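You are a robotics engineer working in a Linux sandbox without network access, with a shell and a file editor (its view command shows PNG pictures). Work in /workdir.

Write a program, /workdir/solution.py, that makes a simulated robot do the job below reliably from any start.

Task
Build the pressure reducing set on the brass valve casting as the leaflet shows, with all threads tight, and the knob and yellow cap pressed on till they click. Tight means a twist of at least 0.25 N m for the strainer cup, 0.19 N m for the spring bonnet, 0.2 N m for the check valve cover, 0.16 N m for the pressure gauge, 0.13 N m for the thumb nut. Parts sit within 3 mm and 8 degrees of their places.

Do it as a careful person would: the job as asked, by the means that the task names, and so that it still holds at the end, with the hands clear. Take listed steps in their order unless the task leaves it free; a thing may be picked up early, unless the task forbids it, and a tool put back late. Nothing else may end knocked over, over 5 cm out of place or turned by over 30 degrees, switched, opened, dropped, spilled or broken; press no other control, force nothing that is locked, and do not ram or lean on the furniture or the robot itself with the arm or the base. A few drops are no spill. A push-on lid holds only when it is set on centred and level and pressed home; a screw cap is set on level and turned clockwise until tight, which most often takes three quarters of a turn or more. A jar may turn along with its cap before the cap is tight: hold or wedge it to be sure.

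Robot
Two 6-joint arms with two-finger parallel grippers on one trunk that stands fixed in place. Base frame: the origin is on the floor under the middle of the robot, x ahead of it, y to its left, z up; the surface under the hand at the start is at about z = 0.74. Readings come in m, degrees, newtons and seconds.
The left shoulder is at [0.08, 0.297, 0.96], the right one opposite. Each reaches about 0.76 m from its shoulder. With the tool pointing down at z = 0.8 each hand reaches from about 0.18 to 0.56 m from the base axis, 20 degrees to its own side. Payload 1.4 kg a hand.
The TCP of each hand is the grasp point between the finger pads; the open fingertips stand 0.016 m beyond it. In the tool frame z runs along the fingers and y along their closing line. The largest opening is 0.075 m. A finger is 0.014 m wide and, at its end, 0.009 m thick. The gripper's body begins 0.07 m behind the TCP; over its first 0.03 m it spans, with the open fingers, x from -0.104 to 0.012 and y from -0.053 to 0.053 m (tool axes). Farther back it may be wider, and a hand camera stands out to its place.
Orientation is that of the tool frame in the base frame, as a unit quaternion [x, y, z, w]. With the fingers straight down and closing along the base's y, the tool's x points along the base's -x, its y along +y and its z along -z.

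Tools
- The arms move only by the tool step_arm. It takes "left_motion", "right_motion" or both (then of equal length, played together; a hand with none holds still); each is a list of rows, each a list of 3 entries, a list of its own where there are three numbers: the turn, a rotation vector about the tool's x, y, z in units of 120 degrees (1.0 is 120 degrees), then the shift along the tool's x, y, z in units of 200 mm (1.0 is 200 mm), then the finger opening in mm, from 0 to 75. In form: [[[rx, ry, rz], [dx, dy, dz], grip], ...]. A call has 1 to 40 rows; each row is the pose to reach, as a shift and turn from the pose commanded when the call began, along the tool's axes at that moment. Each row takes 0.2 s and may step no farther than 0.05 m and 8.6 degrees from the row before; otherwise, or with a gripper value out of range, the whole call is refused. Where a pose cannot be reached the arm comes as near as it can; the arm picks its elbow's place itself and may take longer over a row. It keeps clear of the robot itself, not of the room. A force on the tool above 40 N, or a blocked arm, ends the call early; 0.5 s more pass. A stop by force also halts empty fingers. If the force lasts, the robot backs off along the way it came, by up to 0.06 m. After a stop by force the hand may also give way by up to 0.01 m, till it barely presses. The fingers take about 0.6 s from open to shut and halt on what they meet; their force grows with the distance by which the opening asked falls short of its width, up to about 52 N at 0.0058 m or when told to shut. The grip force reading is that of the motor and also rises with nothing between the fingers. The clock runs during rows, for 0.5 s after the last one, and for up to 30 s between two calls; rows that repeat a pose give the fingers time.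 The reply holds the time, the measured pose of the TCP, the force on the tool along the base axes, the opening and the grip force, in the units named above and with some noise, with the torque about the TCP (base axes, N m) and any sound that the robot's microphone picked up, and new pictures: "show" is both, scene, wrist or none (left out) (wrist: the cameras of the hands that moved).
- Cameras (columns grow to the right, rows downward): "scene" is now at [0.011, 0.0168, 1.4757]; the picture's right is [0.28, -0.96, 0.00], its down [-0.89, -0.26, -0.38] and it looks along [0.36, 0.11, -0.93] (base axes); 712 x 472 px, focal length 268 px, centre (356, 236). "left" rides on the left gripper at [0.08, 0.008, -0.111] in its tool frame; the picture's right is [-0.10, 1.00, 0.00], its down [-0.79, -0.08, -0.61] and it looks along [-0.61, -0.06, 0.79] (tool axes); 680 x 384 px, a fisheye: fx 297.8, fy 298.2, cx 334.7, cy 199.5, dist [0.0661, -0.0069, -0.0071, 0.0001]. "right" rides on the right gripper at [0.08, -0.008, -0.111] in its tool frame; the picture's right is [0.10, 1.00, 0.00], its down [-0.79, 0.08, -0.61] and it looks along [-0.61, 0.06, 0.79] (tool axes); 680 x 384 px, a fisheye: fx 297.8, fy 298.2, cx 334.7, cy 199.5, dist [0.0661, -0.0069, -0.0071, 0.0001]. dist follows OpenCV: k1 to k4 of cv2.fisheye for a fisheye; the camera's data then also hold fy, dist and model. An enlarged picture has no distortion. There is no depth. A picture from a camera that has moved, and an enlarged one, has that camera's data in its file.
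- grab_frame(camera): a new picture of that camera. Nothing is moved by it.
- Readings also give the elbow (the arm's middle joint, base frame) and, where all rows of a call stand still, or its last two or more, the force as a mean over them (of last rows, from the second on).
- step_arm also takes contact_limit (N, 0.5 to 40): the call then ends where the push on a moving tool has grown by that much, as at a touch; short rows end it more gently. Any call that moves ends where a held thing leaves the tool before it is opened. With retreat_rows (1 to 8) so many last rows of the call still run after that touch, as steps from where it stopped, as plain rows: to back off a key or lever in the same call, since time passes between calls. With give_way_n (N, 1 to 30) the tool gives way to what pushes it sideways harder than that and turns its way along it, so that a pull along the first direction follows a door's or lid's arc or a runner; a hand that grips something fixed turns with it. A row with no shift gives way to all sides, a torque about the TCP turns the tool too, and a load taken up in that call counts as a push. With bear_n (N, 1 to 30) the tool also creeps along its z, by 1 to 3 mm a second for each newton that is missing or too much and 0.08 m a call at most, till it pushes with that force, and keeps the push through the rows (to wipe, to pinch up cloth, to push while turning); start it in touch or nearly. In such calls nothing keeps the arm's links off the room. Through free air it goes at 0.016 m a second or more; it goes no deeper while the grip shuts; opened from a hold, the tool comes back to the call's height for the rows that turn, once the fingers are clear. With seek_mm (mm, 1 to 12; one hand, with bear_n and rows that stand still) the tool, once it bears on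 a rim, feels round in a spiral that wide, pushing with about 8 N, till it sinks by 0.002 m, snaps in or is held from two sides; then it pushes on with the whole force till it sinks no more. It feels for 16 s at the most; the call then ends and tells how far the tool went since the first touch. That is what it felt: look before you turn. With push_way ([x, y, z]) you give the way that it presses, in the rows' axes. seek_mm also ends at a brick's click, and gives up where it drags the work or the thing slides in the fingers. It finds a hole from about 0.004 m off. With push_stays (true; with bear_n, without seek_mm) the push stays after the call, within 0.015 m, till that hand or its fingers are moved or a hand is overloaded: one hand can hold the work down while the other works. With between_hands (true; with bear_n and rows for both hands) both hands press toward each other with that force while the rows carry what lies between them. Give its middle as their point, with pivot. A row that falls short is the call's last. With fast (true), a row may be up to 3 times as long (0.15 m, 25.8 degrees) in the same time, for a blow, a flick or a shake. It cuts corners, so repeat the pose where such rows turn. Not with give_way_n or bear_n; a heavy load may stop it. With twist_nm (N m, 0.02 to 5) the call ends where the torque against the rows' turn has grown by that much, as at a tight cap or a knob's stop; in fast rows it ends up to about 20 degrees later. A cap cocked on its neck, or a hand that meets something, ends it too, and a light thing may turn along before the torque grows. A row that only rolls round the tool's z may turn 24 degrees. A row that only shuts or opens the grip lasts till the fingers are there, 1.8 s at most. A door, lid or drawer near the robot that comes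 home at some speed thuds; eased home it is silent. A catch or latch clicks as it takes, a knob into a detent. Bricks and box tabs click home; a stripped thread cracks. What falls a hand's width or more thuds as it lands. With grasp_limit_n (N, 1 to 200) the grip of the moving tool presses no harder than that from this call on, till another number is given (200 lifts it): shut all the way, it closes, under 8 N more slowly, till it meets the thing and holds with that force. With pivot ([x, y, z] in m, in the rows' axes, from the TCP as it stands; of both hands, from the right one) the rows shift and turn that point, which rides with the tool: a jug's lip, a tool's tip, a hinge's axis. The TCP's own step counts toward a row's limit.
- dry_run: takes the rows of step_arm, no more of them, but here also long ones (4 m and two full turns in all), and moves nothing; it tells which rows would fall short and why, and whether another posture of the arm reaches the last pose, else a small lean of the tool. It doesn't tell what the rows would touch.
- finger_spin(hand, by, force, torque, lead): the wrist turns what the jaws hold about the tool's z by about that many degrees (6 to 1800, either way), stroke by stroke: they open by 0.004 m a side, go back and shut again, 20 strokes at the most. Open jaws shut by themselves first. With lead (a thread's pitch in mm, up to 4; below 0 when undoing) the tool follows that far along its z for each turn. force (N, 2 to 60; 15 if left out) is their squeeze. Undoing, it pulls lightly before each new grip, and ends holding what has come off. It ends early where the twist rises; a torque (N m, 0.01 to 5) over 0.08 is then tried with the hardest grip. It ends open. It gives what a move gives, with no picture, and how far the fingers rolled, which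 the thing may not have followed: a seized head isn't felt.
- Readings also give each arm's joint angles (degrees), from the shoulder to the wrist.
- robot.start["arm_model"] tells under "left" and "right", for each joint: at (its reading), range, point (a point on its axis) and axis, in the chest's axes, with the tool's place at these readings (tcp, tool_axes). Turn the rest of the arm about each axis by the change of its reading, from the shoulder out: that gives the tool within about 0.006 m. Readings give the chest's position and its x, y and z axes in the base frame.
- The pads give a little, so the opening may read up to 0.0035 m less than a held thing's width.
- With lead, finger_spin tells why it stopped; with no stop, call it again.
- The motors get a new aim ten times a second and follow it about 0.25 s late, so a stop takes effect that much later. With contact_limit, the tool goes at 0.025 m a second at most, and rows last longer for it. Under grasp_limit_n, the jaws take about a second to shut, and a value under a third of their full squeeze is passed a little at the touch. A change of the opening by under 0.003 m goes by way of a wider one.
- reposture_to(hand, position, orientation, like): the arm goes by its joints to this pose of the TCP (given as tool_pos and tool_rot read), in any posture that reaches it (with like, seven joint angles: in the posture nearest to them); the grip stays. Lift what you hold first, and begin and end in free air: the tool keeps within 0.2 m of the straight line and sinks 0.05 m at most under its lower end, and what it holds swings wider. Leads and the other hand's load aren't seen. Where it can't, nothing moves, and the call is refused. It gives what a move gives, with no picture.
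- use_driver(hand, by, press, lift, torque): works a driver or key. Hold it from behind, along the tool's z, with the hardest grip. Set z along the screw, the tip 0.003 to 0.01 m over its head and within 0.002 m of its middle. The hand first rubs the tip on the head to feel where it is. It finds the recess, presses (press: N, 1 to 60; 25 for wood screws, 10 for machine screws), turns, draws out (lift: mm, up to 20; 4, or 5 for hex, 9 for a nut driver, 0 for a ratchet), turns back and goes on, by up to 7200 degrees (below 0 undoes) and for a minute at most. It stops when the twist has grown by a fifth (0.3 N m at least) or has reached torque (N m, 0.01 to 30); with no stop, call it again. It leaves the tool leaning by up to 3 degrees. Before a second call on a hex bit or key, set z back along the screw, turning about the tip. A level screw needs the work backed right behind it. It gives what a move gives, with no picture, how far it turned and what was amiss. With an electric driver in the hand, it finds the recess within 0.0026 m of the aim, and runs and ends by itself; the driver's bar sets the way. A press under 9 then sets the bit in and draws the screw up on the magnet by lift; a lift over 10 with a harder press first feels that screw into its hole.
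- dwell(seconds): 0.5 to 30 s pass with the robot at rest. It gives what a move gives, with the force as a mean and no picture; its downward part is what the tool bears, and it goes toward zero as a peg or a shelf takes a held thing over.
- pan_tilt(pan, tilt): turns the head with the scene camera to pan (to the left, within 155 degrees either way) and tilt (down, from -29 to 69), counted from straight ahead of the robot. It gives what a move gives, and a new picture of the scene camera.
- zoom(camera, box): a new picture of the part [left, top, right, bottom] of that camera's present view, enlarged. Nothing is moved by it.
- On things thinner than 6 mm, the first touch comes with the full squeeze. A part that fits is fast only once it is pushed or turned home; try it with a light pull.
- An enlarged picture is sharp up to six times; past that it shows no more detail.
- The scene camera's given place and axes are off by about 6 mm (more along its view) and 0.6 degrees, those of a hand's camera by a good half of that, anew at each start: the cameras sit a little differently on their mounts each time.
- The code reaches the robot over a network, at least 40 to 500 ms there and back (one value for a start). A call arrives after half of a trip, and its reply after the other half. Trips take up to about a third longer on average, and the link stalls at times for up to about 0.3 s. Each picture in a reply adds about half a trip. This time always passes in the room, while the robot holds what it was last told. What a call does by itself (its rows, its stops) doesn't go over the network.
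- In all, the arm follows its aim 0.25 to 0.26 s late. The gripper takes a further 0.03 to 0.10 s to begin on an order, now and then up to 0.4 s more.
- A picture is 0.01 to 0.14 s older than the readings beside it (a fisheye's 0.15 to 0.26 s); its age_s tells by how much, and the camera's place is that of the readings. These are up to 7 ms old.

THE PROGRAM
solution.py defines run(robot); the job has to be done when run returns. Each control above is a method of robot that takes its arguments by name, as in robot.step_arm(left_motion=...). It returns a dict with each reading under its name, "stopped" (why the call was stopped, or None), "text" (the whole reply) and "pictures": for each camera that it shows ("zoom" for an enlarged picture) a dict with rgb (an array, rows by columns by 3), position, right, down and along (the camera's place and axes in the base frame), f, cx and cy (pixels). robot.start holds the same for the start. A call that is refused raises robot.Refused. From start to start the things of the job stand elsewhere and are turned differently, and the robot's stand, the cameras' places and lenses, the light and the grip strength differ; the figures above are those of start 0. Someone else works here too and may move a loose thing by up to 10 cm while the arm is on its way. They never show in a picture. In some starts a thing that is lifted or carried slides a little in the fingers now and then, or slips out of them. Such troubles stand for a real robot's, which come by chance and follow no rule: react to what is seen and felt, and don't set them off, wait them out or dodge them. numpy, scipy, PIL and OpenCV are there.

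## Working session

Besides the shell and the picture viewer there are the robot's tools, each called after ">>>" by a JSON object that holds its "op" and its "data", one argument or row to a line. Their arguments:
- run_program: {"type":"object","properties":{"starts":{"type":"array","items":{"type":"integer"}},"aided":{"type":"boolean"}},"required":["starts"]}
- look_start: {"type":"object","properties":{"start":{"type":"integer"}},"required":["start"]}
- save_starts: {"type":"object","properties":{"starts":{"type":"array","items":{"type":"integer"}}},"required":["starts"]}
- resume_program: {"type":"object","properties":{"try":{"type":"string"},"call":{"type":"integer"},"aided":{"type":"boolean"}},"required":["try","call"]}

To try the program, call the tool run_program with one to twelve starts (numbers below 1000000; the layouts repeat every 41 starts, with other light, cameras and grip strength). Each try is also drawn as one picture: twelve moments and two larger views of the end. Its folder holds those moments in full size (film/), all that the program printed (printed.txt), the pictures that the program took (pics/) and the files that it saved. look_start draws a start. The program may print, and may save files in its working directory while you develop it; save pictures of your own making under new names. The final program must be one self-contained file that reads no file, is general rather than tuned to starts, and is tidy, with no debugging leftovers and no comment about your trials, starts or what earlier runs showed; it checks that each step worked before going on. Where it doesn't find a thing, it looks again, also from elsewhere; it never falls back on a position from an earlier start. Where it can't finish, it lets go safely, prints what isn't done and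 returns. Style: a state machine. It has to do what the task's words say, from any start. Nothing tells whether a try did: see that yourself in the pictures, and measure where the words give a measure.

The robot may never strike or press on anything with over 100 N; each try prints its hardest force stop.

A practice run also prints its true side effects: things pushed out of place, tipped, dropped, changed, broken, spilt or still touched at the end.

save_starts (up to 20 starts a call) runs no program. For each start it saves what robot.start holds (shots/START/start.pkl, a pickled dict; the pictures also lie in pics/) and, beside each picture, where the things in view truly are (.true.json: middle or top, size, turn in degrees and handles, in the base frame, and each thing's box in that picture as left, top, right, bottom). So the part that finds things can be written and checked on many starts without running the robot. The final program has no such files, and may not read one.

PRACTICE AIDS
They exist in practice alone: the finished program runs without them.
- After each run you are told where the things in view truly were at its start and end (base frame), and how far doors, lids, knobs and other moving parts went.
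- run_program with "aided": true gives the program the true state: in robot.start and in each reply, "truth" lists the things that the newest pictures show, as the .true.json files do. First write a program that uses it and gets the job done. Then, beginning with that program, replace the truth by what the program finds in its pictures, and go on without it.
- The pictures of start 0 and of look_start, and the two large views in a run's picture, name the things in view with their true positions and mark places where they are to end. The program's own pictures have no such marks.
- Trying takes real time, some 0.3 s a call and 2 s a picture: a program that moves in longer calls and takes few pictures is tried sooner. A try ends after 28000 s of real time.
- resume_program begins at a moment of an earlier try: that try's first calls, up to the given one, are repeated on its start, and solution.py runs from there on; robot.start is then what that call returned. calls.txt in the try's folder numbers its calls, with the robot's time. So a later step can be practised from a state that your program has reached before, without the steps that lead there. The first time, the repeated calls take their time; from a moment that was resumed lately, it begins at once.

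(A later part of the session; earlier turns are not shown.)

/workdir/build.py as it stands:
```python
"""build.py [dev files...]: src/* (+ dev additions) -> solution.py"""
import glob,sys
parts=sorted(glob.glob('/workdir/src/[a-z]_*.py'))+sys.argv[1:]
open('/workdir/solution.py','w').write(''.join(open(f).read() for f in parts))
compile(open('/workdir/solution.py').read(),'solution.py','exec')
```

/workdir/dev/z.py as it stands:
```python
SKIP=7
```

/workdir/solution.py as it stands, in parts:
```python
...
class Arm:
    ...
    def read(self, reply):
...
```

>>> {"op": "run_program", "data": {
  "starts": [43,17,3,11,20,30,33,37],
  "aided": true
}}

```text
start 43: the program ran to its end; ended at 254 s after 252 calls; force stops 0; side effects: none; picture: runs/034_start43/film.png
truly, at the start (base frame, m): valve casting middle [0.342, -0.32, 0.773], turned -90.0 degrees; strainer mesh middle [0.452, 0.22, 0.794], turned -90.0 degrees; cup seal middle [0.314, 0.22, 0.766], turned -90.0 degrees; reducer cartridge middle [0.357, 0.156, 0.771], turned 92.0 degrees; diaphragm middle [0.314, 0.15, 0.771], turned -90.0 degrees; slip ring middle [0.413, -0.079, 0.759], turned -107.0 degrees; coil spring middle [0.468, -0.195, 0.76], turned 34.0 degrees; spring plate middle [0.194, 0.18, 0.749], turned -71.0 degrees; check valve middle [0.402, -0.199, 0.758], turned -178.0 degrees; fibre washer middle [0.314, 0.01, 0.766], turned -90.0 degrees; stop lever middle [0.25, 0.124, 0.766], turned -90.0 degrees; strainer cup middle [0.517, 0.186, 0.771], turned -40.0 degrees; spring bonnet middle [0.399, 0.094, 0.791], turned -109.0 degrees; setting knob middle [0.245, -0.148, 0.749], turned -142.0 degrees; check valve cover middle [0.223, -0.268, 0.753],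 turned 47.0 degrees; test point cap middle [0.279, -0.221, 0.748], turned 123.0 degrees
truly, at the end (base frame, m): valve casting middle [0.342, -0.32, 0.773], turned -90.0 degrees; strainer mesh middle [0.452, 0.22, 0.794], turned -90.0 degrees; cup seal middle [0.314, 0.22, 0.766], turned -90.0 degrees; reducer cartridge middle [0.357, 0.156, 0.771], turned 92.0 degrees; diaphragm middle [0.314, 0.15, 0.771], turned -90.0 degrees; slip ring middle [0.413, -0.079, 0.759], turned -107.0 degrees; coil spring middle [0.468, -0.195, 0.76], turned 34.0 degrees; spring plate middle [0.194, 0.18, 0.749], turned -71.0 degrees; check valve middle [0.402, -0.199, 0.758], turned -178.0 degrees; fibre washer middle [0.314, 0.01, 0.766], turned -90.0 degrees; stop lever middle [0.43, -0.268, 0.745], turned 105.0 degrees; strainer cup middle [0.517, 0.186, 0.771], turned -40.0 degrees; spring bonnet middle [0.399, 0.094, 0.791], turned -109.0 degrees; setting knob middle [0.245, -0.148, 0.749], turned -142.0 degrees; check valve cover middle [0.223, -0.268, 0.753], turned 47.0 degrees; test point cap middle [0.279, -0.221, 0.748], turned 123.0 degrees

start 17: the program ran to its end; ended at 375 s after 354 calls; force stops 0; side effects: none; picture: runs/034_start17/film.png
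truly, at the start (base frame, m): valve casting middle [0.342, -0.141, 0.773], turned 99.0 degrees; strainer mesh middle [0.552, 0.37, 0.794], turned -90.0 degrees; cup seal middle [0.414, 0.37, 0.766], turned -90.0 degrees; reducer cartridge middle [0.467, 0.331, 0.77], turned -105.0 degrees; diaphragm middle [0.414, 0.3, 0.771], turned -90.0 degrees; slip ring middle [0.55, 0.213, 0.759], turned -34.0 degrees; coil spring middle [0.509, 0.019, 0.76], turned 85.0 degrees; spring plate middle [0.293, 0.326, 0.749], turned -40.0 degrees; check valve middle [0.447, 0.118, 0.772], turned -80.0 degrees; fibre washer middle [0.414, 0.16, 0.766], turned -90.0 degrees; stop lever middle [0.35, 0.274, 0.766], turned -90.0 degrees; strainer cup middle [0.626, 0.406, 0.771], turned -156.0 degrees; spring bonnet middle [0.333, 0.189, 0.791], turned 148.0 degrees; setting knob middle [0.537, 0.116, 0.763], turned -158.0 degrees; check valve cover middle [0.344, 0.365, 0.767], turned 13.0 degrees; test point cap middle [0.487, 0.41, 0.748], turned 0.0 degrees
truly, at the end (base frame, m): valve casting middle [0.342, -0.141, 0.773], turned 99.0 degrees; strainer mesh middle [0.552, 0.37, 0.794], turned -90.0 degrees; cup seal middle [0.414, 0.37, 0.766], turned -90.0 degrees; reducer cartridge middle [0.467, 0.331, 0.771], turned -105.0 degrees; diaphragm middle [0.414, 0.3, 0.771], turned -90.0 degrees; slip ring middle [0.55, 0.213, 0.759], turned -34.0 degrees; coil spring middle [0.509, 0.019, 0.76], turned 85.0 degrees; spring plate middle [0.293, 0.326, 0.749], turned -40.0 degrees; check valve middle [0.447, 0.118, 0.772], turned -80.0 degrees; fibre washer middle [0.414, 0.16, 0.766], turned -90.0 degrees; stop lever middle [0.415, 0.056, 0.755], turned 74.0 degrees;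 strainer cup middle [0.626, 0.406, 0.771], turned -156.0 degrees; spring bonnet middle [0.333, 0.189, 0.791], turned 148.0 degrees; setting knob middle [0.537, 0.116, 0.763], turned -158.0 degrees; check valve cover middle [0.344, 0.365, 0.767], turned 13.0 degrees; test point cap middle [0.487, 0.41, 0.748], turned 0.0 degrees

start 3: the program ran to its end; ended at 233 s after 201 calls; force stops 0; side effects: none; picture: runs/034_start3/film.png
truly, at the start (base frame, m): valve casting middle [0.264, -0.196, 0.773], turned -83.0 degrees; strainer mesh middle [0.452, 0.37, 0.794], turned -90.0 degrees; cup seal middle [0.314, 0.37, 0.766], turned -90.0 degrees; reducer cartridge middle [0.205, 0.257, 0.757], turned 48.0 degrees; diaphragm middle [0.314, 0.3, 0.771], turned -90.0 degrees; slip ring middle [0.523, 0.28, 0.745], turned 60.0 degrees; coil spring middle [0.458, -0.102, 0.76], turned -147.0 degrees; spring plate middle [0.437, 0.122, 0.763], turned -112.0 degrees; check valve middle [0.181, 0.297, 0.75], turned 90.0 degrees; fibre washer middle [0.314, 0.16, 0.766], turned -90.0 degrees; stop lever middle [0.25, 0.274, 0.766], turned -90.0 degrees; strainer cup middle [0.522, 0.34, 0.771], turned 95.0 degrees; spring bonnet middle [0.45, 0.203, 0.791], turned 97.0 degrees; setting knob middle [0.301, 0.066, 0.763], turned 133.0 degrees; check valve cover middle [0.349, 0.237, 0.767], turned 169.0 degrees; test point cap middle [0.211, 0.112, 0.748], turned -20.0 degrees
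truly, at the end (base frame, m): valve casting middle [0.264, -0.196, 0.773], turned -83.0 degrees; strainer mesh middle [0.452, 0.37, 0.794], turned -90.0 degrees; cup seal middle [0.314, 0.37, 0.766], turned -90.0 degrees; reducer cartridge middle [0.205, 0.257, 0.757], turned 48.0 degrees; diaphragm middle [0.314, 0.3, 0.771], turned -90.0 degrees; slip ring middle [0.523, 0.28, 0.745], turned 60.0 degrees; coil spring middle [0.458, -0.102, 0.76], turned -147.0 degrees; spring plate middle [0.437, 0.122, 0.763], turned -112.0 degrees; check valve middle [0.181, 0.297, 0.75], turned 90.0 degrees; fibre washer middle [0.314, 0.16, 0.766], turned -90.0 degrees; stop lever middle [0.415, -0.168, 0.745], turned -106.0 degrees; strainer cup middle [0.522, 0.34, 0.771], turned 95.0 degrees; spring bonnet middle [0.45, 0.203, 0.791], turned 97.0 degrees; setting knob middle [0.301, 0.066, 0.763], turned 133.0 degrees; check valve cover middle [0.349, 0.237, 0.767], turned 169.0 degrees; test point cap middle [0.211, 0.112, 0.748], turned -20.0 degrees

start 11: the program ran to its end; ended at 232 s after 162 calls; force stops 0; side effects: none; picture: runs/034_start11/film.png
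truly, at the start (base frame, m): valve casting middle [0.338, -0.303, 0.773], turned -102.0 degrees; strainer mesh middle [0.452, 0.27, 0.794], turned -90.0 degrees; cup seal middle [0.314, 0.27, 0.766], turned -90.0 degrees; reducer cartridge middle [0.405, 0.107, 0.771], turned 31.0 degrees; diaphragm middle [0.314, 0.2, 0.771], turned -90.0 degrees; slip ring middle [0.359, -0.001, 0.759], turned 106.0 degrees; coil spring middle [0.24, -0.036, 0.774], turned -38.0 degrees; spring plate middle [0.244, 0.273, 0.763], turned -24.0 degrees; check valve middle [0.357, 0.127, 0.772], turned -36.0 degrees; fibre washer middle [0.314, 0.06, 0.766], turned -90.0 degrees; stop lever middle [0.25, 0.174, 0.766], turned -90.0 degrees; strainer cup middle [0.5, 0.33, 0.771], turned 56.0 degrees; spring bonnet middle [0.349, 0.362, 0.777], turned -89.0 degrees; setting knob middle [0.46, -0.07, 0.749], turned -161.0 degrees; check valve cover middle [0.192, 0.27, 0.753], turned 85.0 degrees; test point cap middle [0.287, 0.108, 0.762], turned 92.0 degrees
truly, at the end (base frame, m): valve casting middle [0.338, -0.303, 0.773], turned -102.0 degrees; strainer mesh middle [0.452, 0.27, 0.794], turned -90.0 degrees; cup seal middle [0.314, 0.27, 0.766], turned -90.0 degrees; reducer cartridge middle [0.405, 0.107, 0.771], turned 31.0 degrees; diaphragm middle [0.314, 0.2, 0.771], turned -90.0 degrees; slip ring middle [0.359, -0.001, 0.759], turned 106.0 degrees; coil spring middle [0.24, -0.036, 0.774], turned -38.0 degrees; spring plate middle [0.244, 0.273, 0.763], turned -24.0 degrees; check valve middle [0.357, 0.127, 0.772], turned -36.0 degrees; fibre washer middle [0.314, 0.06, 0.766], turned -90.0 degrees; stop lever middle [0.267, -0.147, 0.745], turned -120.0 degrees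; strainer cup middle [0.5, 0.33, 0.771], turned 56.0 degrees; spring bonnet middle [0.349, 0.362, 0.777], turned -89.0 degrees; setting knob middle [0.46, -0.07, 0.749], turned -161.0 degrees; check valve cover middle [0.192, 0.27, 0.753], turned 85.0 degrees; test point cap middle [0.287, 0.108, 0.762], turned 92.0 degrees

start 20: the program ran to its end; ended at 249 s after 182 calls; force stops 0; side effects: none; picture: runs/034_start20/film.png
truly, at the start (base frame, m): valve casting middle [0.337, -0.171, 0.773], turned 49.0 degrees; strainer mesh middle [0.452, 0.32, 0.794], turned -90.0 degrees; cup seal middle [0.314, 0.32, 0.766], turned -90.0 degrees; reducer cartridge middle [0.542, 0.284, 0.757], turned -29.0 degrees; diaphragm middle [0.314, 0.25, 0.771], turned -90.0 degrees; slip ring middle [0.433, 0.255, 0.759], turned -15.0 degrees; coil spring middle [0.365, 0.391, 0.76], turned -41.0 degrees; spring plate middle [0.243, 0.377, 0.749], turned -123.0 degrees; check valve middle [0.471, 0.104, 0.772], turned -143.0 degrees; fibre washer middle [0.314, 0.11, 0.766], turned -90.0 degrees; stop lever middle [0.25, 0.224, 0.766], turned -90.0 degrees; strainer cup middle [0.463, 0.383, 0.771], turned -150.0 degrees; spring bonnet middle [0.232, 0.304, 0.791], turned -70.0 degrees; setting knob middle [0.468, 0.178, 0.763], turned 116.0 degrees; check valve cover middle [0.24, 0.119, 0.767], turned -9.0 degrees; test point cap middle [0.17, 0.116, 0.748], turned 74.0 degrees
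truly, at the end (base frame, m): valve casting middle [0.337, -0.171, 0.773], turned 49.0 degrees; strainer mesh middle [0.452, 0.32, 0.794], turned -90.0 degrees; cup seal middle [0.314, 0.32, 0.766], turned -90.0 degrees; reducer cartridge middle [0.542, 0.284, 0.757], turned -29.0 degrees; diaphragm middle [0.314, 0.25, 0.771], turned -90.0 degrees; slip ring middle [0.433, 0.255, 0.759], turned -15.0 degrees; coil spring middle [0.365, 0.391, 0.76], turned -41.0 degrees; spring plate middle [0.243, 0.377, 0.749], turned -123.0 degrees; check valve middle [0.471, 0.104, 0.772], turned -143.0 degrees; fibre washer middle [0.314, 0.11, 0.766], turned -90.0 degrees; stop lever middle [0.301, -0.095, 0.745], turned 118.0 degrees; strainer cup middle [0.463, 0.383, 0.771], turned -150.0 degrees; spring bonnet middle [0.232, 0.304, 0.791], turned -70.0 degrees; setting knob middle [0.468, 0.178, 0.763], turned 116.0 degrees; check valve cover middle [0.24, 0.119, 0.767], turned -9.0 degrees; test point cap middle [0.17, 0.116, 0.748], turned 74.0 degrees

start 30: the program ran to its end; ended at 241 s after 185 calls; force stops 0; side effects: none; picture: runs/034_start30/film.png
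truly, at the start (base frame, m): valve casting middle [0.578, -0.101, 0.773], turned -102.0 degrees; strainer mesh middle [0.602, 0.42, 0.794], turned -90.0 degrees; cup seal middle [0.464, 0.42, 0.766], turned -90.0 degrees; reducer cartridge middle [0.343, 0.295, 0.757], turned -4.0 degrees; diaphragm middle [0.464, 0.35, 0.771], turned -90.0 degrees; slip ring middle [0.547, 0.23, 0.759], turned -8.0 degrees; coil spring middle [0.576, 0.147, 0.774], turned -4.0 degrees; spring plate middle [0.379, 0.398, 0.763], turned -37.0 degrees; check valve middle [0.511, 0.502, 0.758], turned -94.0 degrees; fibre washer middle [0.464, 0.21, 0.766], turned -90.0 degrees; stop lever middle [0.4, 0.324, 0.766], turned -90.0 degrees; strainer cup middle [0.683, 0.391, 0.771], turned -71.0 degrees; spring bonnet middle [0.399, 0.024, 0.777], turned -73.0 degrees; setting knob middle [0.469, 0.262, 0.763], turned 130.0 degrees; check valve cover middle [0.4, -0.14, 0.753], turned 166.0 degrees; test point cap middle [0.392, 0.463, 0.748], turned 90.0 degrees
truly, at the end (base frame, m): valve casting middle [0.578, -0.101, 0.773], turned -102.0 degrees; strainer mesh middle [0.602, 0.42, 0.794], turned -90.0 degrees; cup seal middle [0.464, 0.42, 0.766], turned -90.0 degrees; reducer cartridge middle [0.343, 0.295, 0.757], turned -4.0 degrees; diaphragm middle [0.464, 0.35, 0.771], turned -90.0 degrees; slip ring middle [0.547, 0.23, 0.759], turned -8.0 degrees; coil spring middle [0.576, 0.147, 0.774], turned -4.0 degrees; spring plate middle [0.379, 0.398, 0.763], turned -37.0 degrees; check valve middle [0.511, 0.502, 0.758], turned -94.0 degrees; fibre washer middle [0.464, 0.21, 0.766], turned -90.0 degrees; stop lever middle [0.42, -0.034, 0.745], turned 103.0 degrees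; strainer cup middle [0.683, 0.391, 0.771], turned -71.0 degrees; spring bonnet middle [0.399, 0.024, 0.777], turned -73.0 degrees; setting knob middle [0.469, 0.262, 0.763], turned 130.0 degrees; check valve cover middle [0.4, -0.14, 0.753], turned 166.0 degrees; test point cap middle [0.392, 0.463, 0.748], turned 90.0 degrees

start 33: the program ran to its end; ended at 371 s after 304 calls; force stops 0; side effects: none; picture: runs/034_start33/film.png
truly, at the start (base frame, m): valve casting middle [0.309, -0.296, 0.773], turned -93.0 degrees; strainer mesh middle [0.452, 0.27, 0.794], turned -90.0 degrees; cup seal middle [0.314, 0.27, 0.766], turned -90.0 degrees; reducer cartridge middle [0.296, 0.155, 0.771], turned -66.0 degrees; diaphragm middle [0.314, 0.2, 0.771], turned -90.0 degrees; slip ring middle [0.197, 0.004, 0.745], turned 114.0 degrees; coil spring middle [0.254, -0.095, 0.76], turned -113.0 degrees; spring plate middle [0.209, 0.1, 0.754], turned 70.0 degrees; check valve middle [0.473, -0.031, 0.772], turned 78.0 degrees; fibre washer middle [0.314, 0.06, 0.766], turned -90.0 degrees; stop lever middle [0.25, 0.174, 0.766], turned -90.0 degrees; strainer cup middle [0.452, 0.325, 0.771], turned 109.0 degrees; spring bonnet middle [0.395, 0.116, 0.791], turned -94.0 degrees; setting knob middle [0.214, 0.301, 0.757], turned -147.0 degrees; check valve cover middle [0.435, -0.248, 0.753], turned -66.0 degrees; test point cap middle [0.375, -0.055, 0.748], turned -22.0 degrees
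truly, at the end (base frame, m): valve casting middle [0.309, -0.296, 0.773], turned -93.0 degrees; strainer mesh middle [0.452, 0.27, 0.794], turned -90.0 degrees; cup seal middle [0.314, 0.27, 0.766], turned -90.0 degrees; reducer cartridge middle [0.296, 0.155, 0.771], turned -66.0 degrees; diaphragm middle [0.314, 0.2, 0.771], turned -90.0 degrees; slip ring middle [0.197, 0.004, 0.745], turned 114.0 degrees; coil spring middle [0.254, -0.095, 0.76], turned -113.0 degrees; spring plate middle [0.209, 0.1, 0.754], turned 70.0 degrees; check valve middle [0.473, -0.031, 0.772], turned 78.0 degrees; fibre washer middle [0.314, 0.06, 0.766], turned -90.0 degrees; stop lever middle [0.461, -0.097, 0.745], turned -119.0 degrees; strainer cup middle [0.452, 0.325, 0.771], turned 109.0 degrees; spring bonnet middle [0.395, 0.116, 0.791], turned -94.0 degrees; setting knob middle [0.215, 0.3, 0.757], turned -149.0 degrees; check valve cover middle [0.435, -0.248, 0.753], turned -66.0 degrees; test point cap middle [0.375, -0.055, 0.748], turned -22.0 degrees

start 37: the program ran to its end; ended at 565 s after 453 calls; force stops 0; side effects: none; picture: runs/034_start37/film.png
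truly, at the start (base frame, m): valve casting middle [0.372, -0.32, 0.773], turned 71.0 degrees; strainer mesh middle [0.502, 0.27, 0.794], turned -90.0 degrees; cup seal middle [0.364, 0.27, 0.766], turned -90.0 degrees; reducer cartridge middle [0.52, -0.079, 0.751], turned -1.0 degrees; diaphragm middle [0.364, 0.2, 0.771], turned -90.0 degrees; slip ring middle [0.443, 0.116, 0.759], turned -43.0 degrees; coil spring middle [0.428, 0.272, 0.774], turned -130.0 degrees; spring plate middle [0.345, -0.088, 0.749], turned -78.0 degrees; check valve middle [0.483, 0.369, 0.758], turned 176.0 degrees; fibre washer middle [0.364, 0.06, 0.766], turned -90.0 degrees; stop lever middle [0.3, 0.174, 0.766], turned -90.0 degrees; strainer cup middle [0.284, -0.027, 0.785], turned 41.0 degrees; spring bonnet middle [0.301, 0.28, 0.791], turned -79.0 degrees; setting knob middle [0.363, 0.354, 0.749], turned -110.0 degrees; check valve cover middle [0.497, -0.188, 0.753], turned 136.0 degrees; test point cap middle [0.241, 0.179, 0.748], turned -13.0 degrees
truly, at the end (base frame, m): valve casting middle [0.372, -0.32, 0.773], turned 71.0 degrees; strainer mesh middle [0.502, 0.27, 0.794], turned -90.0 degrees; cup seal middle [0.364, 0.27, 0.766], turned -90.0 degrees; reducer cartridge middle [0.52, -0.079, 0.751], turned -1.0 degrees; diaphragm middle [0.364, 0.2, 0.771], turned -90.0 degrees; slip ring middle [0.443, 0.116, 0.759], turned -44.0 degrees; coil spring middle [0.428, 0.272, 0.774], turned -130.0 degrees; spring plate middle [0.345, -0.088, 0.749], turned -78.0 degrees; check valve middle [0.483, 0.369, 0.758], turned 176.0 degrees; fibre washer middle [0.364, 0.06, 0.766], turned -90.0 degrees; stop lever middle [0.491, -0.296, 0.746], turned 105.0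 degrees; strainer cup middle [0.284, -0.027, 0.785], turned 41.0 degrees; spring bonnet middle [0.301, 0.28, 0.791], turned -79.0 degrees; setting knob middle [0.363, 0.354, 0.749], turned -110.0 degrees; check valve cover middle [0.497, -0.188, 0.753], turned 136.0 degrees; test point cap middle [0.241, 0.179, 0.748], turned -13.0 degrees
```

```bash
cd /workdir; for s in 43 17 3 11 20 30 33 37; do echo "#### $s"; grep -v -E "SURVEY|closed at|scan|held|  put" runs/034_start$s/OUT.txt | sed -e 's/stop lever //; s/mat [01] //; s/moved \[[^]]*\]//' | cut -c1-150; done
```

```text
#### 43
DRY [False False False False False False False False] every row is in reach
  look r ends 0:700.1 180:347.1 known False c0.47 [0.74, 0.57]  tilt 1 0 n 64
SIDE (1, 0)
  look l ends 1:664.7 179:1030.6 known True c0.28 [0.83]  tilt 1 0 n 71
  pick l c 7.2 lean 0 at [0.25 0.14] w 17/15.4 ok True t 100
  look r ends 0:942.4 180:777.4 known False c0.43 s0.51 [0.75, 0.63]  tilt 1 2 n 102
SIDE (1, 2)
FLIP on purpose
  look l ends 179:1377.1 1:1290.5 known True c0.89 s0.89 [0.83]  tilt 180 2 n 108
  pick l c 9.4 lean -150 at [ 0.35 -0.03] w 17/15.9 ok True t 138
  state (90, 90) True
  look r ends 90:407.6 90:412.3 known True c0.14 s0.03 [0.74]  tilt 90 90 n 147
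  pick r c 7.3 lean 42 at [0.32 0.07] w 17/15.5 ok True t 176
  state (0, 180) True
NOW (0, 180) t 197
  look r ends 180:1005.5 0:730.2 known False c0.29 s0.56 [0.76, 0.63]  tilt 180 180 n 199
SIDE (180, 180)
  look r ends 180:1482.9 0:1379.0 known True c1.09 s1.04 [0.87]  tilt 179 180 n 205
  pick r c 9.3 lean -150 at [ 0.44 -0.35] w 17/15.7 ok True t 220
  state (90, 2) True
  look r ends 0:1288.9 180:12.5 known True c0.00 s0.02 s0.85 [0.75, 0.67]  tilt 1 2 n 242
  pick r c 9.2 lean -54 at [ 0.44 -0.31] w 15/30.6 ok False t 242
  state (1, 2) False
  look r ends 1:1023.2 179:689.9 known False c0.55 s0.51 [0.77, 0.57]  tilt 1 2 n 247
SIDE (1, 2)
  look r ends 1:1032.3 179:769.1 known False c0.55 s0.53 [0.78, 0.57]  tilt 2 2 n 252
SIDE (2, 2)
END (2, 2) t 254
#### 17
DRY [False False False False False False False False] every row is in reach
  look r ends 0:630.0 180:573.9 known False c0.42 [0.68, 0.45]  tilt 1 0 n 64
SIDE (1, 0)
  look l ends 1:597.8 179:527.9 known True c0.52 [0.81]  tilt 1 0 n 70
  pick l c 4.6 lean -6 at [0.35 0.26] w 17/15.6 ok True t 100
  look r ends 0:1016.1 180:641.8 known False c0.37 s0.55 [0.74, 0.55]  tilt 1 2 n 102
SIDE (1, 2)
FLIP on purpose
  look r ends 179:1364.4 1:1433.2 known True c0.97 s0.98 [0.72]  tilt 180 2 n 108
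  pick r c 11.9 lean -150 at [ 0.41 -0.  ] w 17/15.6 ok True t 135
  state (90, 90) True
  look l ends 90:694.8 90:916.8 known True c0.33 s0.07 [0.76]  tilt 91 90 n 145
  pick l c 7.9 lean 42 at [ 0.43 -0.08] w 17/15.8 ok True t 169
  state (0, 180) True
NOW (0, 180) t 184
  look r ends 180:984.1 0:744.3 known False c0.24 s0.56 [0.76, 0.59]  tilt 180 180 n 181
SIDE (180, 180)
  look l ends 180:1597.9 0:1428.3 known True c1.06 s0.97 [0.86]  tilt 180 180 n 189
  pick l c 11.7 lean -150 at [0.28 0.06] w 17/15.6 ok True t 211
  state (90, 20) True
  look r ends 180:526.8 0:447.5 known True c0.00 s0.16 s0.16 [0.39, 0.38]  tilt 178 20 n 226
  pick r c 7.7 lean 42 at [0.37 0.01] w 17/33.1 ok False t 234
  state (178, 20) False
  look r c0.00 s0.00 s0.00 [] moved None tilt None 20 n 231
!! the is not where it was seen
  state (0, 20) False
  look r c0.00 s0.00 s0.11 [] moved None tilt None 20 n 303
!! the is not where it was seen
  state (180, 20) False
  look r ends 0:617.4 180:462.7 known False c0.10 s0.23 [0.47, 0.45]  tilt 1 20 n 349
SIDE (1, 20)
  look r ends 1:487.7 179:398.8 known False c0.21 s0.16 [0.45, 0.43]  tilt 3 20 n 354
SIDE (3, 20)
END (3, 20) t 375
#### 3
DRY [False False False False False False False False] every row is in reach
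  look l ends 0:872.6 180:716.1 known False c0.50 [0.7, 0.43]  tilt 1 0 n 68
SIDE (1, 0)
  look l ends 1:951.7 179:856.3 known True c0.74 [0.81]  tilt 0 0 n 81
  pick l c 6.2 lean -18 at [0.25 0.28] w 17/15.7 ok True t 106
  look r ends 0:1119.6 180:839.0 known False c0.52 s0.59 [0.69, 0.53]  tilt 1 2 n 113
SIDE (1, 2)
FLIP on purpose
  look r ends 180:1423.1 0:1449.0 known True c0.63 s0.95 [0.75]  tilt 179 2 n 119
  pick r c 2.4 lean -180 at [ 0.34 -0.05] w 17/15.7 ok True t 155
  state (180, 2) True
  look r ends 180:1621.8 0:1573.6 known True c0.91 s0.90 [0.73]  tilt 180 2 n 150
  pick r c 9.2 lean -150 at [ 0.41 -0.23] w 17/15.9 ok True t 188
  state (90, 2) True
  look l ends 180:620.6 0:34.9 known True c0.00 s0.00 s0.59 [0.71, 0.27]  tilt 179 2 n 185
  pick l c 7.6 lean 42 at [ 0.42 -0.18] w 17/32.7 ok False t 212
  state (179, 2) False
  look r ends 0:959.8 180:649.5 known False c0.23 s0.49 [0.74, 0.57]  tilt 1 2 n 191
SIDE (1, 2)
NOW (1, 2) t 222
  look r ends 1:1032.1 179:684.0 known False c0.55 s0.54 [0.78, 0.6]  tilt 2 2 n 196
SIDE (2, 2)
  look r ends 2:1126.4 178:645.6 known False c0.58 s0.54 [0.78, 0.64]  tilt 3 2 n 201
SIDE (3, 2)
END (3, 2) t 233
#### 11
DRY [False False False False False False False False] every row is in reach
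  look r ends 0:895.6 180:824.7 known False c0.56 [0.71, 0.61]  tilt 1 0 n 75
SIDE (1, 0)
  look l ends 1:1222.0 179:1122.9 known True c0.98 [0.81]  tilt 1 0 n 82
  pick l c 3.8 lean 0 at [0.25 0.18] w 17/15.4 ok True t 135
  look r ends 0:920.7 180:573.9 known False c0.41 s0.49 [0.71, 0.56]  tilt 1 2 n 106
SIDE (1, 2)
FLIP on purpose
  look l ends 179:1659.5 1:1691.8 known True c0.99 s1.13 [0.72]  tilt 179 2 n 114
  pick l c 10.2 lean -150 at [ 0.31 -0.09] w 17/15.6 ok True t 182
  state (90, 2) True
  look r ends 180:832.1 0:79.4 known True c0.00 s0.00 s0.85 [0.75, 0.32]  tilt 179 2 n 144
  pick r c 7.5 lean 42 at [ 0.28 -0.13] w 17/32.9 ok False t 208
  state (179, 2) False
  look r ends 0:1038.6 180:666.0 known False c0.26 s0.55 [0.71, 0.56]  tilt 1 2 n 150
SIDE (1, 2)
NOW (1, 2) t 219
  look r ends 1:958.7 179:654.6 known False c0.48 s0.50 [0.72, 0.54]  tilt 1 2 n 156
SIDE (1, 2)
  look r ends 1:946.4 179:661.2 known False c0.48 s0.48 [0.71, 0.54]  tilt 2 2 n 162
SIDE (2, 2)
END (2, 2) t 232
#### 20
DRY [False False False False False False False False] every row is in reach
  look r ends 0:741.8 180:602.7 known False c0.46 [0.74, 0.45]  tilt 0 0 n 75
SIDE (0, 0)
  look l ends 0:1080.0 180:901.5 known True c0.81 [0.83]  tilt 1 0 n 83
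  pick l c 3.8 lean 0 at [0.24 0.22] w 17/15.5 ok True t 139
  look r ends 0:891.4 180:799.5 known False c0.41 s0.48 [0.71, 0.59]  tilt 1 2 n 117
SIDE (1, 2)
FLIP on purpose
  look l ends 179:1124.3 1:1218.1 known True c0.80 s0.76 [0.75]  tilt 180 2 n 125
  pick l c 12.2 lean -150 at [ 0.31 -0.03] w 15/13.9 ok True t 197
  state (90, 2) True
  look r ends 0:600.5 180:23.8 known True c0.00 s0.01 s0.48 [0.67, 0.64]  tilt 1 2 n 164
  pick r c 9.5 lean 48 at [ 0.29 -0.08] w 17/33.6 ok False t 226
  state (1, 2) False
  look r ends 0:913.3 180:690.6 known False c0.38 s0.48 [0.77, 0.57]  tilt 2 2 n 170
SIDE (2, 2)
NOW (2, 2) t 235
  look r ends 2:961.6 178:649.1 known False c0.53 s0.49 [0.78, 0.47]  tilt 3 2 n 176
SIDE (3, 2)
  look r ends 3:873.3 177:606.0 known False c0.46 s0.48 [0.76, 0.58]  tilt 4 2 n 182
SIDE (4, 2)
END (4, 2) t 248
#### 30
DRY [False False False False False False False False] every row is in reach
  look l ends 0:956.0 180:915.6 known False c0.53 [0.79, 0.55]  tilt 1 0 n 63
SIDE (1, 0)
  look l ends 1:753.0 179:642.9 known True c0.61 [0.83]  tilt 0 0 n 68
  pick l c 3.9 lean 0 at [0.4  0.33] w 17/15.5 ok True t 102
  look r ends 0:1091.1 180:760.6 known False c0.38 s0.59 [0.77, 0.58]  tilt 1 2 n 93
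SIDE (1, 2)
FLIP on purpose
  look r ends 180:783.7 0:731.4 known True c0.47 s0.54 [0.66]  tilt 179 2 n 98
  pick r c 10.1 lean 138 at [ 0.36 -0.09] w 15/13.5 ok True t 145
  state (90, 2) True
  look l c0.00 s0.00 s0.70 [] moved None tilt None 2 n 124
  look l c0.00 s0.00 s0.33 [] moved None tilt None 2 n 129
!! the is not where it was seen
  state (0, 2) False
  look r ends 0:910.7 180:718.9 known False c0.40 s0.45 [0.74, 0.59]  tilt 1 2 n 175
SIDE (1, 2)
NOW (1, 2) t 230
  look r ends 1:1033.3 179:731.8 known False c0.55 s0.46 [0.75, 0.64]  tilt 2 2 n 180
SIDE (2, 2)
  look r ends 2:1107.4 178:719.8 known False c0.61 s0.47 [0.76, 0.6]  tilt 3 2 n 185
SIDE (3, 2)
END (3, 2) t 241
#### 33
DRY [False False False False False False False False] every row is in reach
  look r ends 0:901.1 180:716.8 known False c0.53 [0.71, 0.52]  tilt 0 0 n 64
SIDE (0, 0)
  look l ends 0:600.2 180:775.8 known True c0.57 [0.8]  tilt 0 0 n 72
  pick l c 7.2 lean 0 at [0.25 0.18] w 17/15.7 ok True t 118
  look r ends 0:1260.5 180:924.4 known False c0.48 s0.67 [0.74, 0.59]  tilt 2 2 n 104
SIDE (2, 2)
FLIP on purpose
  look l ends 0:1044.7 180:890.5 known True c0.43 s0.78 [0.64]  tilt 179 2 n 111
  pick l c 1.7 lean -180 at [0.37 0.03] w 17/15.8 ok True t 160
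  state (180, 2) True
  look r ends 180:1176.3 0:1342.7 known True c0.87 s0.90 [0.75]  tilt 179 2 n 140
  pick r c 8.7 lean -144 at [0.35 0.  ] w 17/15.4 ok True t 197
  state (90, 90) True
  look l ends 90:989.4 90:1411.7 known True c0.55 s0.09 [0.74]  tilt 90 90 n 178
  pick l c 7.2 lean 42 at [ 0.44 -0.1 ] w 17/15.4 ok True t 242
  state (0, 180) True
NOW (0, 180) t 260
  look r ends 180:869.3 0:670.3 known False c0.21 s0.48 [0.68, 0.46]  tilt 179 180 n 217
SIDE (179, 180)
  look l ends 179:1585.7 1:1402.8 known True c1.04 s1.05 [0.85]  tilt 179 180 n 224
  pick l c 1.9 lean -180 at [0.38 0.02] w 17/15.6 ok True t 290
  state (180, 180) True
  look r ends 180:1809.4 0:1652.7 known True c0.98 s0.98 [0.67]  tilt 179 180 n 254
  pick r c 9.9 lean -150 at [ 0.29 -0.  ] w 17/15.7 ok True t 328
  state (90, 2) True
  look l ends 0:650.2 180:25.1 known True c0.00 s0.00 s0.47 [0.73, 0.48]  tilt 1 2 n 293
  pick l c 7.5 lean 42 at [ 0.43 -0.09] w 17/32.9 ok False t 355
  state (1, 2) False
  look r ends 1:1043.2 179:675.6 known False c0.55 s0.54 [0.76, 0.59]  tilt 2 2 n 299
SIDE (2, 2)
  look r ends 0:1031.3 180:715.4 known False c0.47 s0.55 [0.75, 0.58]  tilt 1 2 n 304
SIDE (1, 2)
END (1, 2) t 370
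#### 37
DRY [False False False False False False False False] every row is in reach
  look r ends 0:535.9 180:517.5 known False c0.33 [0.66, 0.45]  tilt 1 0 n 64
SIDE (1, 0)
  look l ends 1:595.6 179:564.4 known True c0.54 [0.82]  tilt 1 0 n 71
  pick l c 3.8 lean 0 at [0.3  0.19] w 17/15.8 ok True t 118
  look r ends 0:1017.4 180:776.3 known False c0.39 s0.51 [0.72, 0.57]  tilt 1 2 n 98
SIDE (1, 2)
FLIP on purpose
  look r ends 179:1114.5 1:1345.7 known True c0.70 s0.83 [0.73]  tilt 179 2 n 103
  pick r c 1.7 lean -180 at [0.39 0.01] w 17/15.6 ok True t 164
  state (180, 2) True
  look r ends 180:1445.6 0:1437.9 known True c1.06 s1.06 [0.78]  tilt 179 2 n 133
  pick r c 9.4 lean -150 at [ 0.47 -0.4 ] w 17/15.7 ok True t 200
  state (90, 90) True
  look l ends 90:409.9 90:840.9 known True c0.24 s0.07 [0.68]  tilt 90 90 n 170
  pick l c 7.5 lean 42 at [ 0.3  -0.16] w 17/15.7 ok True t 240
  state (0, 180) True
NOW (0, 180) t 260
  look r ends 180:760.7 0:410.6 known False c0.04 s0.39 [0.69, 0.43]  tilt 179 180 n 201
SIDE (179, 180)
  look l ends 179:1149.7 1:1017.9 known True c0.82 s0.81 [0.85]  tilt 179 180 n 207
  pick l c 2.1 lean -180 at [0.43 0.  ] w 17/15.6 ok True t 289
  state (180, 180) True
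  look r ends 0:1549.8 180:1420.8 known True c0.79 s1.04 [0.85]  tilt 180 180 n 239
  pick r c 9.2 lean -150 at [ 0.26 -0.11] w 17/15.6 ok True t 329
  state (90, 180) True
  look r ends 0:1353.8 180:83.9 known True c0.06 s0.00 s0.76 [0.69, 0.3]  tilt 1 180 n 280
  pick r c 10.9 lean -60 at [ 0.29 -0.17] w 15/30.5 ok False t 358
  state (1, 180) False
  look r ends 180:975.7 0:684.5 known False c0.30 s0.54 [0.72, 0.55]  tilt 179 180 n 286
SIDE (179, 180)
  look r ends 179:1154.1 1:976.1 known True c0.83 s0.81 [0.74]  tilt 178 180 n 292
  pick r c 1.7 lean -180 at [ 0.3  -0.15] w 17/15.6 ok True t 387
  state (180, 180) True
  look r ends 180:1471.5 0:1413.4 known True c1.08 s0.92 [0.87]  tilt 179 180 n 323
  pick r c 9.4 lean -150 at [ 0.48 -0.32] w 17/15.8 ok True t 424
  state (90, 180) True
  look l c0.00 s0.00 s0.71 [] moved None tilt None 180 n 363
  look l ends 180:862.5 0:5.3 known True c0.00 s0.00 s0.43 [0.63, 0.52]  tilt 179 180 n 369
  pick l c 11.3 lean 60 at [ 0.31 -0.15] w 17/33.7 ok False t 468
  state (179, 180) False
  look r ends 179:845.5 1:639.8 known False c0.43 s0.43 [0.71, 0.54]  tilt 178 180 n 379
SIDE (178, 180)
  look l ends 180:1289.7 0:1109.6 known True c0.49 s0.82 [0.82]  tilt 179 180 n 386
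  pick l c 2.5 lean 174 at [ 0.32 -0.12] w 17/15.6 ok True t 498
  state (180, 180) True
  look r ends 180:1761.0 0:1663.6 known True c0.99 s0.99 [0.78]  tilt 180 180 n 418
  pick r c 9.5 lean -150 at [ 0.25 -0.09] w 17/15.8 ok True t 540
  state (90, 180) True
  look r ends 180:1110.4 0:24.5 known False c0.00 s0.00 s0.60 [0.74, 0.52]  tilt 179 180 n 453
SIDE (179, 180)
END (179, 180) t 564
```

```bash
cd /workdir && rm -rf tmp/src_035 && cp -r src tmp/src_035 && python3 build.py dev/h.py dev/y.py dev/z.py && python3 -c "import ast;ast.parse(open('solution.py').read())"; df -h /workdir | tail -1
```

```text
/dev/vda        252G   11G   72G  13% /
```

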